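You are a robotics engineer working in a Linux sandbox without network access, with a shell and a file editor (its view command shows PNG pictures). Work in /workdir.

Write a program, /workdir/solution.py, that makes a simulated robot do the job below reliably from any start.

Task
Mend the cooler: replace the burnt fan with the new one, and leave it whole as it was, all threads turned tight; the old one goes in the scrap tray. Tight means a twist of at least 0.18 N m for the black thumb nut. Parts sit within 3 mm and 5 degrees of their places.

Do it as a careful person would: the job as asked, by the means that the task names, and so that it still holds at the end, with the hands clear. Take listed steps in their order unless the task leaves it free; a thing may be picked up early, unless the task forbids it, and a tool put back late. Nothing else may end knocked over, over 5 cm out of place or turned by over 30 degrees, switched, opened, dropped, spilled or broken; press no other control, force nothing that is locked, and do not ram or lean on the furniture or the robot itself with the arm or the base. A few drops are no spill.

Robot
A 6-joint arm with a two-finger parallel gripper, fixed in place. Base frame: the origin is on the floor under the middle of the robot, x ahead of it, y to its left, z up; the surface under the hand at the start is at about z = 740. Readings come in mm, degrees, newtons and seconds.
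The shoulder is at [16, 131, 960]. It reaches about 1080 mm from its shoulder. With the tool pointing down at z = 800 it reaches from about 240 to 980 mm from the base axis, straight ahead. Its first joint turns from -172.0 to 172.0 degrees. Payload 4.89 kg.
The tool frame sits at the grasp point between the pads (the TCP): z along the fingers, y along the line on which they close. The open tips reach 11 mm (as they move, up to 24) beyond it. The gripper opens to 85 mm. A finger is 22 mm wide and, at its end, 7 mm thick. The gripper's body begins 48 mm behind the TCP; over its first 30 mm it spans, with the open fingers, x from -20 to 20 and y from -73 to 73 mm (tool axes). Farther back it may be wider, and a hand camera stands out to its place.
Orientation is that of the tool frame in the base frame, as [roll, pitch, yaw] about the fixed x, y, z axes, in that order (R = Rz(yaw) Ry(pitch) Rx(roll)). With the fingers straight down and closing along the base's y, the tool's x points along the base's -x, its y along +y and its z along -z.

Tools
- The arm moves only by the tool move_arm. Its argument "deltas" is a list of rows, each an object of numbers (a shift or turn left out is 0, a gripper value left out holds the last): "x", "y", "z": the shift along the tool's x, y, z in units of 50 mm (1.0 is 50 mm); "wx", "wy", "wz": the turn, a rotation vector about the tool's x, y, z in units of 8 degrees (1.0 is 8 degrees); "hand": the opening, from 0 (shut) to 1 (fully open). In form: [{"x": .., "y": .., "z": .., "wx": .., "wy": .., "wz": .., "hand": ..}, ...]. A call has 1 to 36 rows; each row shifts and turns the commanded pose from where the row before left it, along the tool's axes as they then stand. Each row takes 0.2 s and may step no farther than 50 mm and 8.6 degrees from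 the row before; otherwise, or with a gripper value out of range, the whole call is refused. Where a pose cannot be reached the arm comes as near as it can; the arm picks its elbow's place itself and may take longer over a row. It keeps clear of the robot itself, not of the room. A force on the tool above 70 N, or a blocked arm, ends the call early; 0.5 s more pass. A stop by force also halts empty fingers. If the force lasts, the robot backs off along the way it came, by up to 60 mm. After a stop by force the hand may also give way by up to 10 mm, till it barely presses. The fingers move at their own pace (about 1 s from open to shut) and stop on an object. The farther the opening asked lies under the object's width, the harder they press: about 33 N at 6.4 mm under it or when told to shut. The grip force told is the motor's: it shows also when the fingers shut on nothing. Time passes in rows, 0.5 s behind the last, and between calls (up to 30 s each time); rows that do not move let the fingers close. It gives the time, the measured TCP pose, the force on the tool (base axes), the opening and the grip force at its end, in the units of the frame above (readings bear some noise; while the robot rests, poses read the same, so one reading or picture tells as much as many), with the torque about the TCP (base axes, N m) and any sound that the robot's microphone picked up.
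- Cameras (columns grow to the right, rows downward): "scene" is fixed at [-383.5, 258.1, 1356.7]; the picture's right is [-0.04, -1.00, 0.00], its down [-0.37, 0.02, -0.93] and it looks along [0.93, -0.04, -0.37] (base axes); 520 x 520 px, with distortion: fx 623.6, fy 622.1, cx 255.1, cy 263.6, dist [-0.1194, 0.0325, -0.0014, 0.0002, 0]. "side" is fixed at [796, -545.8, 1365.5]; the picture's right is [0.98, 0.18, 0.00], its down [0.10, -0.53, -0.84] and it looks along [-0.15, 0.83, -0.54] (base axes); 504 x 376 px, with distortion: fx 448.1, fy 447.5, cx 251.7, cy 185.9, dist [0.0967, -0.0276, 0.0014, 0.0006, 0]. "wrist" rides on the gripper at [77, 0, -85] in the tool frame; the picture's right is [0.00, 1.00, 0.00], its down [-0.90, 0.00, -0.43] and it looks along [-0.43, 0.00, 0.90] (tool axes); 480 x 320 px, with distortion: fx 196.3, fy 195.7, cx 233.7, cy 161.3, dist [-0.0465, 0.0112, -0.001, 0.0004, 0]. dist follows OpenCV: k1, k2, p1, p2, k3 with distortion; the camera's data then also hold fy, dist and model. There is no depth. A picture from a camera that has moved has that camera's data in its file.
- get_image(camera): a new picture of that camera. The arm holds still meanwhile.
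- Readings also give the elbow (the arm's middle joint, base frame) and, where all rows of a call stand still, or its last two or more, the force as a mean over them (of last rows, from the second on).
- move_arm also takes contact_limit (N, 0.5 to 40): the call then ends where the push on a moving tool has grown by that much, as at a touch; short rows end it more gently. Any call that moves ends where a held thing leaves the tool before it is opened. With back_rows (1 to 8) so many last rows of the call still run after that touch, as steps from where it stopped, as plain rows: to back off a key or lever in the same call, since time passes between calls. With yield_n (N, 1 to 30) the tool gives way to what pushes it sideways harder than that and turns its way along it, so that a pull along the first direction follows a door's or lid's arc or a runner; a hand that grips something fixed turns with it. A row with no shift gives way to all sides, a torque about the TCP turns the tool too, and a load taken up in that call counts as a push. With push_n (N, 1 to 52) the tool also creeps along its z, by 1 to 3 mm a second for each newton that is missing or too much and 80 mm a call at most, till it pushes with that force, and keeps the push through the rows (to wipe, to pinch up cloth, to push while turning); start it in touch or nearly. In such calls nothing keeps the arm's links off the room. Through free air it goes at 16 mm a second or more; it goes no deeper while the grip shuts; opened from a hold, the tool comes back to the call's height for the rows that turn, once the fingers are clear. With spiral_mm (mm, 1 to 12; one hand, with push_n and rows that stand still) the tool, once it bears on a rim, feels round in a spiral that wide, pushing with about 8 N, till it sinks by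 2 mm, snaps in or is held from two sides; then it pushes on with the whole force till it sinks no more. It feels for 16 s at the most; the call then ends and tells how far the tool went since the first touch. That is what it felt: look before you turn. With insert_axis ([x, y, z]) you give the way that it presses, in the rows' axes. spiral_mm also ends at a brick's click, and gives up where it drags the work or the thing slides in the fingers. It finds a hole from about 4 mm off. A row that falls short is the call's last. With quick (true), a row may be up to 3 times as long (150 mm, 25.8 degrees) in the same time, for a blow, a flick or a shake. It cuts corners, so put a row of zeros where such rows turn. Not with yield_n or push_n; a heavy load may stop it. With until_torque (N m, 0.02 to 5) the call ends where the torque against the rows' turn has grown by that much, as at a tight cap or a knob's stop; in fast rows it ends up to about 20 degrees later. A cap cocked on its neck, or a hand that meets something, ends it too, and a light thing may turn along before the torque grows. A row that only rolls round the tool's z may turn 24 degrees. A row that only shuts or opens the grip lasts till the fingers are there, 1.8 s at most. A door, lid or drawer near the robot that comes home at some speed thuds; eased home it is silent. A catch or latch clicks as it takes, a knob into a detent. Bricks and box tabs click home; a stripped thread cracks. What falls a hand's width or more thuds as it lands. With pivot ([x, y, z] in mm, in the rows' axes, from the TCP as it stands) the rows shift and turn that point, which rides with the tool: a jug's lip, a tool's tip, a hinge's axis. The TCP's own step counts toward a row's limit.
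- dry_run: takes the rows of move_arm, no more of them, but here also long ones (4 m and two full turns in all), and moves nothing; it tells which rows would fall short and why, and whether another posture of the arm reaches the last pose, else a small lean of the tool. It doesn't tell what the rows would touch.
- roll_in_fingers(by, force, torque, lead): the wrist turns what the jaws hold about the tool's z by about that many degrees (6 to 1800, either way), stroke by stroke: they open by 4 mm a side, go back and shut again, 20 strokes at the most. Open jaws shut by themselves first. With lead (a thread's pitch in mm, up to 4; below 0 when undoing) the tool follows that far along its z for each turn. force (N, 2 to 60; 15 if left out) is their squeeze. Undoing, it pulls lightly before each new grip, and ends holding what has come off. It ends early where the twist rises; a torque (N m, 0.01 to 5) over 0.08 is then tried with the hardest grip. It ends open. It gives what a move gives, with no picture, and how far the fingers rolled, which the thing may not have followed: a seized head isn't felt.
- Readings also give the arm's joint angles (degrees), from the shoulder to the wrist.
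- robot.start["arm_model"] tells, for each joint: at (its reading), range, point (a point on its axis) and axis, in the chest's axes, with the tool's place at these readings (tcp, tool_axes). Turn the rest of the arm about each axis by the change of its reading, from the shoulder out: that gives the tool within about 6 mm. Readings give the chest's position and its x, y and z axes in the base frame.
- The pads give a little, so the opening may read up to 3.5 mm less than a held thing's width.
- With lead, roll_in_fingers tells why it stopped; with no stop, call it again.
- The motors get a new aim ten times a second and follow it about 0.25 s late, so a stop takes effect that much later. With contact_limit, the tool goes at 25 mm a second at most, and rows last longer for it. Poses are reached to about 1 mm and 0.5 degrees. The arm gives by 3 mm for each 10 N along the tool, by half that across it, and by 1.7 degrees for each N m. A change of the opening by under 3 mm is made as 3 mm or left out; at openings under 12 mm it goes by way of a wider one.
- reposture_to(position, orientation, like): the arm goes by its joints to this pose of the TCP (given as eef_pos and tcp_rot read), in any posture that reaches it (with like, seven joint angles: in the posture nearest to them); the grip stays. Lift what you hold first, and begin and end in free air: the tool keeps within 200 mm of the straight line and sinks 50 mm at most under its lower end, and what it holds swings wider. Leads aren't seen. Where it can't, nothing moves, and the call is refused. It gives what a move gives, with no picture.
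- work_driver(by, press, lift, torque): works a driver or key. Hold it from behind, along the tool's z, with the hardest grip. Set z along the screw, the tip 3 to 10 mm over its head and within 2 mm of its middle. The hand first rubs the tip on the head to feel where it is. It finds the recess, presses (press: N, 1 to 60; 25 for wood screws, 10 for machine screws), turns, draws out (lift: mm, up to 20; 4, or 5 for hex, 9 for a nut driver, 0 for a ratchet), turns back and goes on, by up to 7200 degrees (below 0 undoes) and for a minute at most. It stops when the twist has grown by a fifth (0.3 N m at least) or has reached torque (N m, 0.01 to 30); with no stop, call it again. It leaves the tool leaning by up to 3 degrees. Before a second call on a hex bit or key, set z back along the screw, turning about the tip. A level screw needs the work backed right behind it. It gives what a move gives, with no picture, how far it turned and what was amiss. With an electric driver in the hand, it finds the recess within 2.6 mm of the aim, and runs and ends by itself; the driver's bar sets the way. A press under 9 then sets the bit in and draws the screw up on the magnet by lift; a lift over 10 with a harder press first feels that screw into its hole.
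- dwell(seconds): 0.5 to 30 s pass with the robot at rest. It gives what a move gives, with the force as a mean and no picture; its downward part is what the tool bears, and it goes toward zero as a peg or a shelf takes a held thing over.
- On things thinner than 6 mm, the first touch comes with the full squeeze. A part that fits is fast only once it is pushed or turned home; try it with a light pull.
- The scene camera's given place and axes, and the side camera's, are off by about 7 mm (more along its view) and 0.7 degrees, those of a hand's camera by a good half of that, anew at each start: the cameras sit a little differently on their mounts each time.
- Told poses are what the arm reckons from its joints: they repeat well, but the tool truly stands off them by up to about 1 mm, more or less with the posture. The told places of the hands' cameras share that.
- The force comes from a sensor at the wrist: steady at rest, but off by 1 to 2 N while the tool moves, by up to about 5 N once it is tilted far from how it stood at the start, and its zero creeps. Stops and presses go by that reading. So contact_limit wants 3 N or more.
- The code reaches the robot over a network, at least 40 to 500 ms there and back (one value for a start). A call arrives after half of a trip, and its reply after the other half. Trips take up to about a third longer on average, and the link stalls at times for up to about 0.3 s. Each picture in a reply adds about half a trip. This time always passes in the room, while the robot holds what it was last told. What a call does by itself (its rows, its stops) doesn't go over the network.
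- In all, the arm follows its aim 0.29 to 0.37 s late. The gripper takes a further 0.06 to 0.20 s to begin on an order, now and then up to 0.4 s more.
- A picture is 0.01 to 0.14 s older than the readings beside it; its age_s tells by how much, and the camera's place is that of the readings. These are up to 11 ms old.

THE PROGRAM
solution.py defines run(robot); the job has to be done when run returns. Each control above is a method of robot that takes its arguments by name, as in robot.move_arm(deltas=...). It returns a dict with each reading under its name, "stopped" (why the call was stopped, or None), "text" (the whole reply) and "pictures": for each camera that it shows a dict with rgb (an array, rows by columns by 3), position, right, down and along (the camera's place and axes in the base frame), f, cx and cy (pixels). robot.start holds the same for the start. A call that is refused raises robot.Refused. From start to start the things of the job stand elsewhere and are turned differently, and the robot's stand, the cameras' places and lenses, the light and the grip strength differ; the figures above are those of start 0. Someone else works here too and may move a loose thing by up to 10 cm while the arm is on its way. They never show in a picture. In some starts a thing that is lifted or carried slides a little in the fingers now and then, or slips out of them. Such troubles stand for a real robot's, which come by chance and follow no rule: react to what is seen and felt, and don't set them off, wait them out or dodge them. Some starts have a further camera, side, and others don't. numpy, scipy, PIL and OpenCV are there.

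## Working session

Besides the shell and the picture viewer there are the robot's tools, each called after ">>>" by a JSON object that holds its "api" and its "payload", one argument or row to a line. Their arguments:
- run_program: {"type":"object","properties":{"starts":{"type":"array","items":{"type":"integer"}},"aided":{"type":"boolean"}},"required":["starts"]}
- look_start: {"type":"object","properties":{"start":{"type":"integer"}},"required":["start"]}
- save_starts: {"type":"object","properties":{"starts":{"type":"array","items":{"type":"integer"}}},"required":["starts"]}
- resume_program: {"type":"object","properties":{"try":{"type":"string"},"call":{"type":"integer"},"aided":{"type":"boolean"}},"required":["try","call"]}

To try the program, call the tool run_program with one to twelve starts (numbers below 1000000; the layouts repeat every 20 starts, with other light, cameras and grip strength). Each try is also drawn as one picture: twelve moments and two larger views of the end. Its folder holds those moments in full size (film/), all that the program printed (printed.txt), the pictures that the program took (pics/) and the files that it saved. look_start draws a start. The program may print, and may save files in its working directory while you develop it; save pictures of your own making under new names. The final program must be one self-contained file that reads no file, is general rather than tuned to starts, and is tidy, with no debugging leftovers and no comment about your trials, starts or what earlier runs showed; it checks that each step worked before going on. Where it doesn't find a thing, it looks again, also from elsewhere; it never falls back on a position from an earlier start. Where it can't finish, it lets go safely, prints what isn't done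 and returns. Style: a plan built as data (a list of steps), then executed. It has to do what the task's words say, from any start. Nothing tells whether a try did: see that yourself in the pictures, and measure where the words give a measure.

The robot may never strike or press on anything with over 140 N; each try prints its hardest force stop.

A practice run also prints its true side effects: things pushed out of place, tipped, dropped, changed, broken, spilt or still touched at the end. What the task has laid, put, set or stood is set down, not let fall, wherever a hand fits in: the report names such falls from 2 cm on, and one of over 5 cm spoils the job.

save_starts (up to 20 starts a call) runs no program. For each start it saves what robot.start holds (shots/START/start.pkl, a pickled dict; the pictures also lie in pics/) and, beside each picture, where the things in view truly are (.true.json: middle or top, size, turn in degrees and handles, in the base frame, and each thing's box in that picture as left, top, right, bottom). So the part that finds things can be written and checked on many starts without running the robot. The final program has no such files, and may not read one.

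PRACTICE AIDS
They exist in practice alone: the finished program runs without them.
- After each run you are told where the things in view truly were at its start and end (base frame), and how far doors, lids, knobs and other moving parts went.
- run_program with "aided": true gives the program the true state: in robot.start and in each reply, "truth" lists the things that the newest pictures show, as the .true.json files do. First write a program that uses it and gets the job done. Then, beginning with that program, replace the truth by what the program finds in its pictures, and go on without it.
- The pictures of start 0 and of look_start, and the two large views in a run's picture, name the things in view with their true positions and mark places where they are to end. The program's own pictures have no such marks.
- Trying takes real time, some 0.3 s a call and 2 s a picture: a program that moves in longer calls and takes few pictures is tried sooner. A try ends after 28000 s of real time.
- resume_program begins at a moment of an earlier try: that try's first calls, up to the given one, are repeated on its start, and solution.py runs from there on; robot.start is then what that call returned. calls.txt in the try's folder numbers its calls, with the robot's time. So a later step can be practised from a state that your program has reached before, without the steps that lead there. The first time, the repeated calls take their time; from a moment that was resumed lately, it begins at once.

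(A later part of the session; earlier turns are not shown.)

View /workdir/v/a.png

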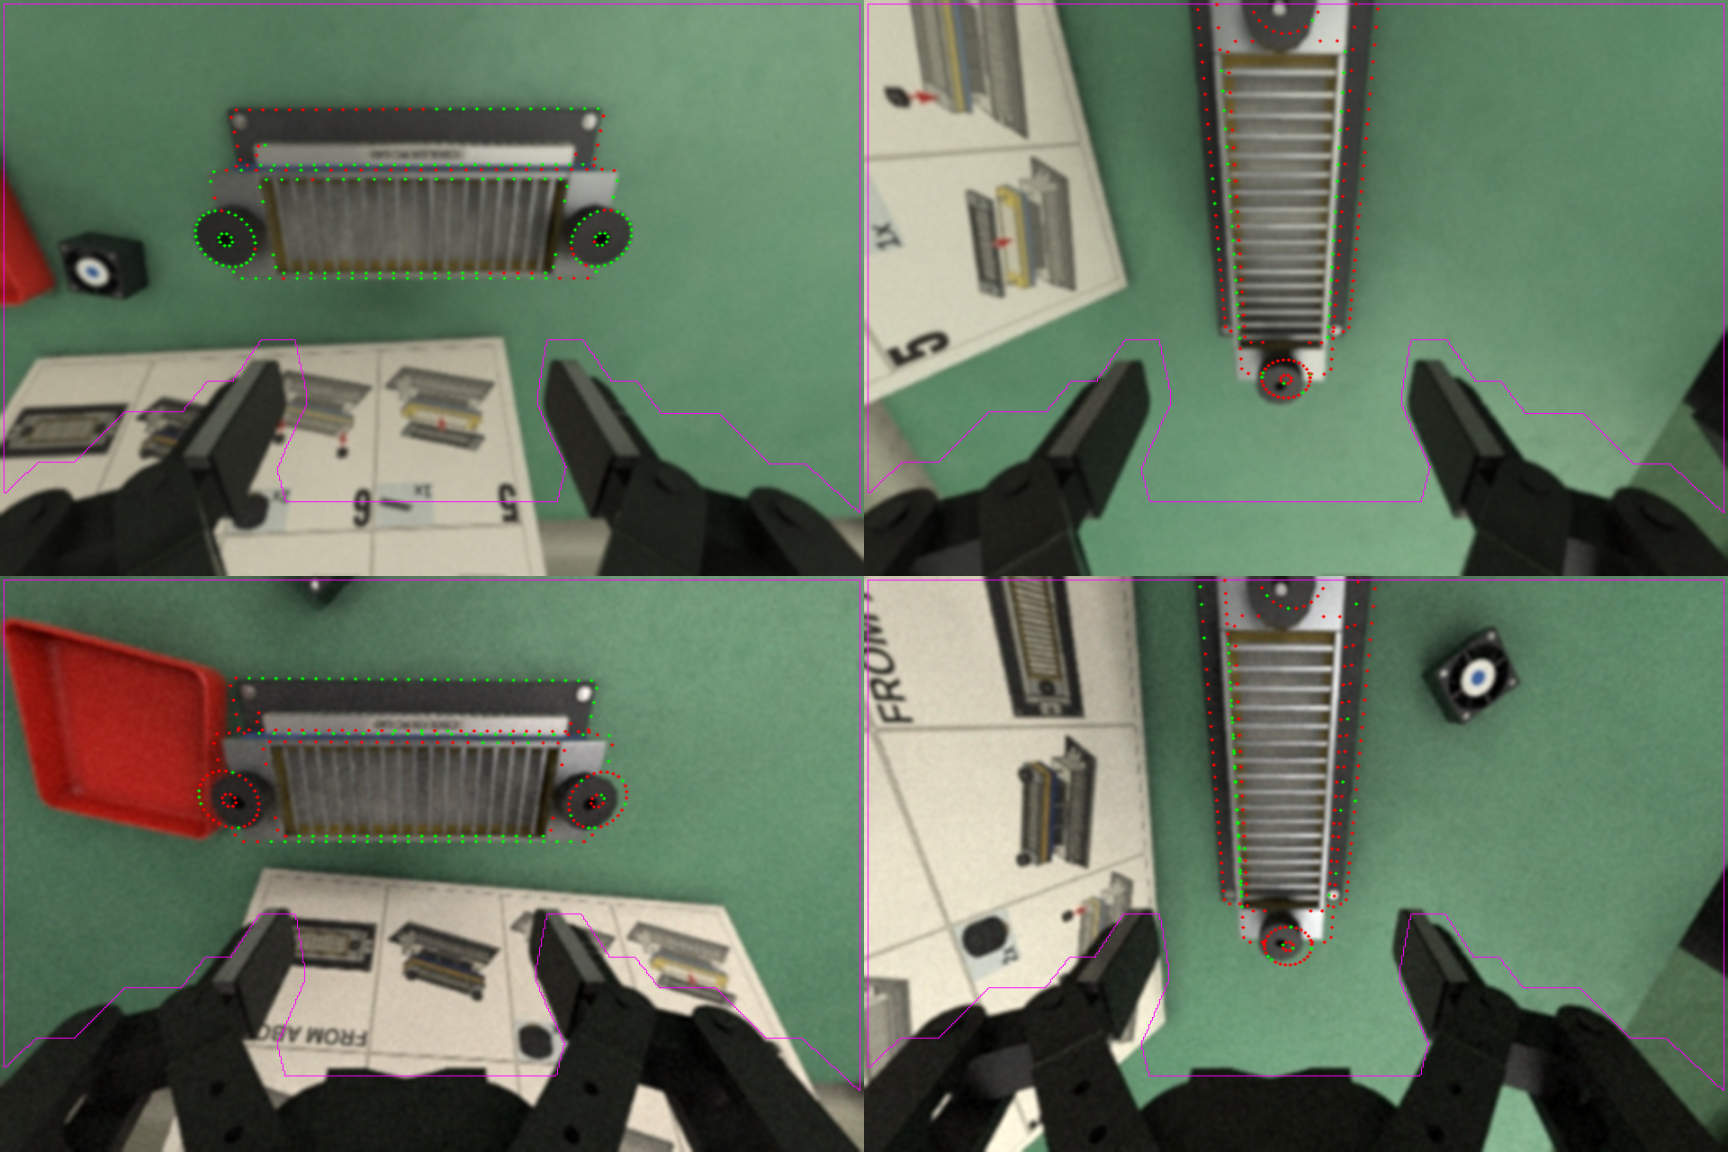

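```bash
cd /workdir && ls -la . src dev runs | head -120 && cat src/a_geo.py src/b_models.py
```

```text
.:
total 44
drwxr-xr-x  9 agent agent 4096 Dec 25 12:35 .
drwxr-xr-x 22 root  root  4096 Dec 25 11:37 ..
drwxr-xr-x  2 agent agent 4096 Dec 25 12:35 dev
drwxr-xr-x  2 agent agent 4096 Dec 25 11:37 pics
drwxr-xr-x 22 agent agent 4096 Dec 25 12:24 runs
drwxr-xr-x 22 agent agent 4096 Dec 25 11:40 shots
-rw-r--r--  1 agent agent 6647 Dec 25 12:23 solution.py
drwxr-xr-x  2 agent agent 4096 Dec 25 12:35 src
drwxr-xr-x  3 agent agent 4096 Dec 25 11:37 start0
drwxr-xr-x  2 agent agent 4096 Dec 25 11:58 v

dev:
total 64
drwxr-xr-x 2 agent agent 4096 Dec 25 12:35 .
drwxr-xr-x 9 agent agent 4096 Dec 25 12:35 ..
-rw-r--r-- 1 agent agent 3317 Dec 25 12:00 base.py
-rw-r--r-- 1 agent agent 4010 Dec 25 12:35 cal.pkl
-rw-r--r-- 1 agent agent  803 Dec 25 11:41 e1.py
-rw-r--r-- 1 agent agent 1196 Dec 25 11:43 e2.py
-rw-r--r-- 1 agent agent  738 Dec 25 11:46 e3.py
-rw-r--r-- 1 agent agent 2050 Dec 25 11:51 e4.py
-rw-r--r-- 1 agent agent 1458 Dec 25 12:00 e5.py
-rw-r--r-- 1 agent agent  867 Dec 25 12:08 e6.py
-rw-r--r-- 1 agent agent  526 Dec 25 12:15 e7.py
-rw-r--r-- 1 agent agent 3330 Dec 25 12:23 e8.py
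-rw-r--r-- 1 agent agent 1202 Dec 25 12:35 lib.py
-rw-r--r-- 1 agent agent 1969 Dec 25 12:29 meas.py
-rw-r--r-- 1 agent agent  749 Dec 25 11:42 sheet.py
-rw-r--r-- 1 agent agent  946 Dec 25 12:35 t1.py

runs:
total 88
drwxr-xr-x 22 agent agent 4096 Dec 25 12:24 .
drwxr-xr-x  9 agent agent 4096 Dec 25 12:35 ..
drwxr-xr-x  4 agent agent 4096 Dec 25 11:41 002_start10
drwxr-xr-x  4 agent agent 4096 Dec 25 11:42 003_start10
drwxr-xr-x  4 agent agent 4096 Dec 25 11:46 004_start10
drwxr-xr-x  4 agent agent 4096 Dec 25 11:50 005_start10
drwxr-xr-x  4 agent agent 4096 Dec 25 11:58 006_start10
drwxr-xr-x  4 agent agent 4096 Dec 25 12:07 007_start10
drwxr-xr-x  4 agent agent 4096 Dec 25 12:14 008_start10
drwxr-xr-x  4 agent agent 4096 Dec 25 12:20 009_start10
drwxr-xr-x  4 agent agent 4096 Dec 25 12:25 010_start0
drwxr-xr-x  4 agent agent 4096 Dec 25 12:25 010_start1
drwxr-xr-x  4 agent agent 4096 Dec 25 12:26 010_start12
drwxr-xr-x  4 agent agent 4096 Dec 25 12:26 010_start13
drwxr-xr-x  4 agent agent 4096 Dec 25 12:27 010_start14
drwxr-xr-x  4 agent agent 4096 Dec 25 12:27 010_start2
drwxr-xr-x  4 agent agent 4096 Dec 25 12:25 010_start3
drwxr-xr-x  4 agent agent 4096 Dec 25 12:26 010_start4
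drwxr-xr-x  4 agent agent 4096 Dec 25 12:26 010_start5
drwxr-xr-x  4 agent agent 4096 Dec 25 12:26 010_start6
drwxr-xr-x  4 agent agent 4096 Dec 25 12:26 010_start7
drwxr-xr-x  4 agent agent 4096 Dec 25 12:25 010_start8

src:
total 48
drwxr-xr-x 2 agent agent  4096 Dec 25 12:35 .
drwxr-xr-x 9 agent agent  4096 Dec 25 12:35 ..
-rw-r--r-- 1 agent agent  4142 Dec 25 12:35 a_geo.py
-rw-r--r-- 1 agent agent  9668 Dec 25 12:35 b_models.py
-rw-r--r-- 1 agent agent 16645 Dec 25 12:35 c_vision.py
"""Mend the cooler: strip it, swap the burnt fan for the new one and build it up again.

Every thing is found by fitting its model to pictures of the hand camera, which is first
calibrated on the cooler itself. Lengths are in mm, angles in degrees, poses are 4x4 matrices.
"""
import itertools
from collections import namedtuple
from dataclasses import dataclass

import cv2
import numpy as np
from scipy.spatial.transform import Rotation

cv2.setNumThreads(1)

UP = np.array([0.0, 0.0, 1.0])
BENCH_Z = 740.0         # nominal height of the bench; the true one is felt for


class Setback(Exception):
    """A step went wrong in a way that another attempt may put right."""


class GiveUp(Exception):
    """The job can't be finished."""


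# ---------------------------------------------------------------------------- geometry

def frame(position=(0, 0, 0), turn=(0, 0, 0)):
    """Pose from a position and a rotation vector; both may be stacked."""
    position, turn = np.broadcast_arrays(np.asarray(position, float), np.asarray(turn, float))
    pose = np.zeros(position.shape[:-1] + (4, 4))
    pose[..., :3, :3] = Rotation.from_rotvec(turn.copy(), degrees=True).as_matrix()
    pose[..., :3, 3] = position
    pose[..., 3, 3] = 1
    return pose


def nudge(step):
    """Pose from six numbers: a shift and a rotation vector."""
    return frame(step[..., :3], step[..., 3:])


def inverse(pose):
    return np.linalg.inv(pose)


def carry(pose, points):
    return points @ pose[:3, :3].T + pose[:3, 3]


def shifted(pose, shift):
    return frame(shift) @ pose


def turned(pose, turn):
    """The pose turned about its own origin by a rotation vector in base axes."""
    result = pose.copy()
    result[:3, :3] = frame(turn=turn)[:3, :3] @ pose[:3, :3]
    return result


def turn_between(a, b):
    """Rotation vector, in base axes, that takes orientation a to orientation b."""
    return Rotation.from_matrix(b[:3, :3] @ a[:3, :3].T).as_rotvec(degrees=True)


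def angle_between(a, b):
    return float(np.linalg.norm(turn_between(a, b)))


def distance(a, b):
    return float(np.linalg.norm(a[:3, 3] - b[:3, 3]))


def heading(pose):
    return float(np.degrees(np.arctan2(pose[1, 0], pose[0, 0])))


def tilt(pose):
    return float(np.degrees(np.arccos(np.clip(pose[2, 2], -1, 1))))


def unit(vectors):
    return vectors / np.maximum(np.linalg.norm(vectors, axis=-1, keepdims=True), 1e-9)


def pointing_down(position, yaw):
    """Tool pose with the fingers straight down and the camera side toward yaw."""
    return frame(position, yaw * UP) @ frame(turn=(180, 0, 0))


def ramp(values, low, high):
    return np.clip((values - low) / (high - low), 0, 1)


class Box(namedtuple("Box", "pose half")):
    @classmethod
    def between(cls, low, high):
        low, high = np.asarray(low, float), np.asarray(high, float)
        return cls(frame((low + high) / 2), np.abs(high - low) / 2)

    def at(self, pose):
        return Box(pose @ self.pose, self.half)

    def local(self, points):
        return (points - self.pose[:3, 3]) @ self.pose[:3, :3]

    def corners(self):
        return carry(self.pose, np.array(list(itertools.product((-1, 1), repeat=3))) * self.half)

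    def skin(self, spacing):
        """Points all over the surface."""
        ticks = [np.linspace(-h, h, int(np.ceil(2 * h / spacing)) + 1) for h in self.half]
        grid = np.stack(np.meshgrid(*ticks), -1).reshape(-1, 3)
        return carry(self.pose, grid[(np.abs(grid) >= self.half - 1e-6).any(1)])

    def gap(self, points):
        """Signed distance of the points from the surface."""
        beyond = np.abs(self.local(points)) - self.half
        return np.linalg.norm(np.maximum(beyond, 0), axis=-1) + np.minimum(beyond.max(-1), 0)

    def hides(self, points, eye):
        start = self.local(points)
        ray = self.local(eye) - start
        ray[np.abs(ray) < 1e-9] = 1e-9
        half = self.half - 0.3
        first, second = (-half - start) / ray, (half - start) / ray
        enter, leave = np.minimum(first, second).max(1), np.maximum(first, second).min(1)
        return (enter < leave) & (leave > 0) & (enter < 1)


# ---------------------------------------------------------------------------- models

COLOURS = ("mat", "dark", "metal", "grey", "white", "blue", "yellow", "red", "brown")

STUD_X, STUD_TOP = 82.0, 113.3      # cooler frame: x along it, z up from the bench
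THREAD_TOP, THREAD_PITCH = 111.0, 1.0
SEAT_XS, SEAT_Z, SEAT_RIM = (-44.0, 0.0, 44.0), 46.0, 4.0


def rectangle(half_x, half_y, x=0.0, y=0.0):
    return np.array([(-1, -1), (1, -1), (1, 1), (-1, 1)]) * (half_x, half_y) + (x, y)


def circle(radius, x=0.0, y=0.0, sides=16):
    angles = np.arange(sides) * 2 * np.pi / sides
    return np.c_[np.cos(angles), np.sin(angles)] * radius / np.cos(np.pi / sides) + (x, y)


class Shape:
    """A rigid thing: boxes that it fills, and sampled edges and coloured patches that it shows.

    An edge row holds a point, its direction, the normals of its two faces, its length and
    whether it shows when both faces do. A patch row holds a point, its normal, area and colour.
    """

    def __init__(self, spacing):
        self.spacing = spacing
        self.boxes, self.colours = [], []
        self.edges, self.patches = np.zeros((0, 14)), np.zeros((0, 8))

    def _ticks(self, length, coarse=1.0):
        count = max(1, int(round(length / (self.spacing * coarse))))
        return (np.arange(count) + 0.5) / count

    def _edge(self, a, b, normal, other, crease):
        length = np.linalg.norm(b - a)
        ticks = self._ticks(length)
        rows = [np.r_[a + t * (b - a), unit(b - a), normal, other, length / len(ticks), crease] for t in ticks]
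        self.edges = np.vstack([self.edges, rows])

    def _face(self, corner, side, other, normal, colour, outline=None):
        ticks = list(itertools.product(self._ticks(np.linalg.norm(side), 1.5), self._ticks(np.linalg.norm(other), 1.5)))
        area = np.linalg.norm(np.cross(side, other)) / len(ticks)
        rows = np.array([np.r_[corner + s * side + t * other, normal, area, COLOURS.index(colour)] for s, t in ticks])
        self.patches = np.vstack([self.patches, rows if outline is None else rows[self._inside(rows, outline)]])

    @staticmethod
    def _inside(rows, outline):
        return np.array([cv2.pointPolygonTest(np.float32(outline), (x, y), False) >= 0 for x, y in rows[:, :2]], bool)

    def prism(self, outline, bottom, top, colour, creases=False, edges=True, solid=True):
        low, high = np.r_[outline.min(0), bottom], np.r_[outline.max(0), top]
        if solid:
            self.boxes.append(Box.between(low, high))
            self.colours.append(colour)
        corners = np.c_[outline, np.full(len(outline), bottom)]
        sides = np.roll(corners, -1, 0) - corners
        normals = unit(np.cross(sides, UP))
        rise = (top - bottom) * UP
        for corner, side, normal, before in zip(corners, sides, normals, np.roll(normals, 1, 0)):
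            self._face(corner, side, rise, normal, colour)
            if edges:
                self._edge(corner, corner + side, normal, -UP, creases)
                self._edge(corner + rise, corner + rise + side, normal, UP, creases)
                self._edge(corner, corner + rise, normal, before, False)
        for corner, normal in ((low, -UP), (low + rise, UP)):
            self._face(corner, (high - low) * (1, 0, 0), (high - low) * (0, 1, 0), normal, colour, outline)
        return self

    def mark(self, outline, z, colour=None, facing=1, edges=True):
        """A print on the top or bottom face; without a colour it is a hole."""
        corners = np.c_[outline, np.full(len(outline), z)]
        if edges:
            for a, b in zip(corners, np.roll(corners, -1, 0)):
                self._edge(a, b, facing * UP, facing * UP, True)
        covered = self._inside(self.patches, outline) & (np.abs(self.patches[:, 2] - z) < 0.01)
        if colour:
            self.patches[covered, 7] = COLOURS.index(colour)
        else:
            self.patches = self.patches[~covered]
        return self

    def add(self, other, pose):
        """Takes in another shape that stands at pose."""
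        edges, patches = other.edges.copy(), other.patches.copy()
        for rows, vectors in ((edges, (3, 6, 9)), (patches, (3,))):
            rows[:, :3] = carry(pose, rows[:, :3])
            for i in vectors:
                rows[:, i:i + 3] = rows[:, i:i + 3] @ pose[:3, :3].T
        self.edges, self.patches = np.vstack([self.edges, edges]), np.vstack([self.patches, patches])
        self.boxes += [box.at(pose) for box in other.boxes]
        self.colours += other.colours
        return self

    def half(self):
        return np.abs(np.vstack([box.corners() for box in self.boxes])).max(0)


def plate_shape(width, thickness, colour, windows, window_colour=None):
    shape = Shape(7).prism(rectangle(92, width / 2), -thickness / 2, thickness / 2, colour)
    for facing in (1, -1):
        for x in (-STUD_X, STUD_X):
            shape.mark(circle(4, x, sides=12), facing * thickness / 2, facing=facing)
        for window in windows:
            shape.mark(window, facing * thickness / 2, window_colour, facing)
    return shape


def fan_shape(burnt):
    shape = Shape(3.5).prism(rectangle(20, 20), -14, 14, "brown" if burnt else "dark")
    shape.mark(circle(18.5), 14, "dark", edges=False)
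    shape.mark(circle(10.4, sides=24), 14, "brown" if burnt else "white")
    shape.mark(circle(7 if burnt else 4.4), 14, "dark" if burnt else "blue")
    return shape


def nut_shape():
    shape = Shape(3).prism(circle(12.8, sides=28), -8.5, 8.5, "dark", creases=True)
    for facing in (1, -1):
        shape.mark(circle(2.9, sides=8), facing * 8.5, "dark", facing)
    return shape


def base_shape():
    """The fixed part of the cooler: base plate, heat sink, clamps and studs."""
    shape = Shape(9).prism(rectangle(125, 54), 0, 6, "dark")
    shape.prism(rectangle(95, 33.5), 6, SEAT_Z, "grey")
    for side in (-1, 1):
        shape.prism(rectangle(6, 31, side * 101), 6, 12, "metal", edges=False)
        shape.prism(rectangle(11, 15, side * 112), 6, 18, "metal", edges=False)
        shape.prism(rectangle(2.5, 2.5, side * STUD_X), SEAT_Z, STUD_TOP, "grey", edges=False)
    return shape


def tray_shape():
    shape = Shape(10).prism(rectangle(60, 60), -15, 15, "red", solid=False)
    walls = [Box.between((-60, -60, -15), (60, 60, -11))]
    for quarter in range(4):
        walls.append(Box.between((57, -60, -15), (60, 60, 15)).at(frame(turn=90 * quarter * UP)))
    shape.boxes, shape.colours = walls, ["red"] * len(walls)
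    return shape


def leaflet_shape():
    """The board leans back from its front edge, which runs along x through the origin."""
    board = Shape(30).prism(rectangle(210, 158, y=158), -3, 0, "white")
    return Shape(30).add(board, frame(turn=(57, 0, 0)))


@dataclass(eq=False)
class Thing:
    name: str
    shape: Shape
    kind: str                   # "plate", "fan", "nut" or "fixture"
    home: np.ndarray = None     # its place in the cooler's frame
    pose: np.ndarray = None     # where it was last seen


def make_things():
    """The cooler's parts from the bottom up, and what stands around it."""
    fan, nut = fan_shape(False), nut_shape()
    things = [Thing("cooler", base_shape(), "fixture", frame())]
    things += [Thing(f"fan {i + 1}", fan, "fan", frame((x, 0, 60))) for i, x in enumerate(SEAT_XS)]
    things += [
        Thing("frame", plate_shape(52, 10, "blue", [circle(17.4, x) for x in SEAT_XS]), "plate", frame((0, 0, 79))),
        Thing("cassette", plate_shape(48, 12, "yellow", [rectangle(67.4, 19.5)], "metal"), "plate", frame((0, 0, 90))),
        Thing("grille", plate_shape(52, 9, "grey", [rectangle(70, 23)]), "plate", frame((0, 0, 100.5))),
        Thing("first nut", nut, "nut", frame((-STUD_X, 0, 113.5))),
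        Thing("second nut", nut, "nut", frame((STUD_X, 0, 113.5))),
        Thing("new fan", fan, "fan"),
        Thing("tray", tray_shape(), "fixture"),
        Thing("leaflet", leaflet_shape(), "fixture")]
    return {thing.name: thing for thing in things}


def assembly(things):
    """One shape of several things in their places, less what they cover of each other."""
    shape = Shape(9)
    for thing in things:
        shape.add(thing.shape, thing.home)

    def open_to_view(points):
        return ~np.any([box.gap(points) < -0.01 for box in shape.boxes], 0)

    shape.patches = shape.patches[open_to_view(shape.patches[:, :3] + 5 * shape.patches[:, 3:6])
                                  & (shape.patches[:, 5] > -0.5)]
    shape.edges = shape.edges[open_to_view(shape.edges[:, :3] + shape.edges[:, 6:9] + shape.edges[:, 9:12])]
    return shape


def tip_reach(opening):
    """How far the finger tips reach beyond the TCP."""
    return float(np.interp(opening, (0, 26, 40, 52, 60, 85), (24, 23.8, 22.4, 20.5, 18.6, 10.8)))


def finger_boxes(opening):
    """Pads, links and palm, in the tool frame."""
    tip, pad = tip_reach(opening), opening / 2
    boxes = [Box.between((-20, -45, -80), (20, 45, -48))]
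    for side in (-1, 1):
        boxes += [Box.between((-11, side * pad, tip - 20), (11, side * (pad + 7), tip)),
                  Box.between((-11, side * pad, tip - 40), (11, side * (pad + 14), tip - 20)),
                  Box.between((-20, side * max(pad - 8, 10), -75), (20, side * (pad + 18), tip - 40)),
                  Box.between((-15, side * (pad + 18), -80), (15, side * (55 + 0.43 * pad), tip - 48))]
    return boxes


def hand_boxes(opening):
    """The fingers with the wrist and the camera behind them."""
    return finger_boxes(opening) + [Box.between((-42, -42, -290), (42, 42, -78)),
                                    Box.between((42, -20, -125), (100, 20, -72))]
```

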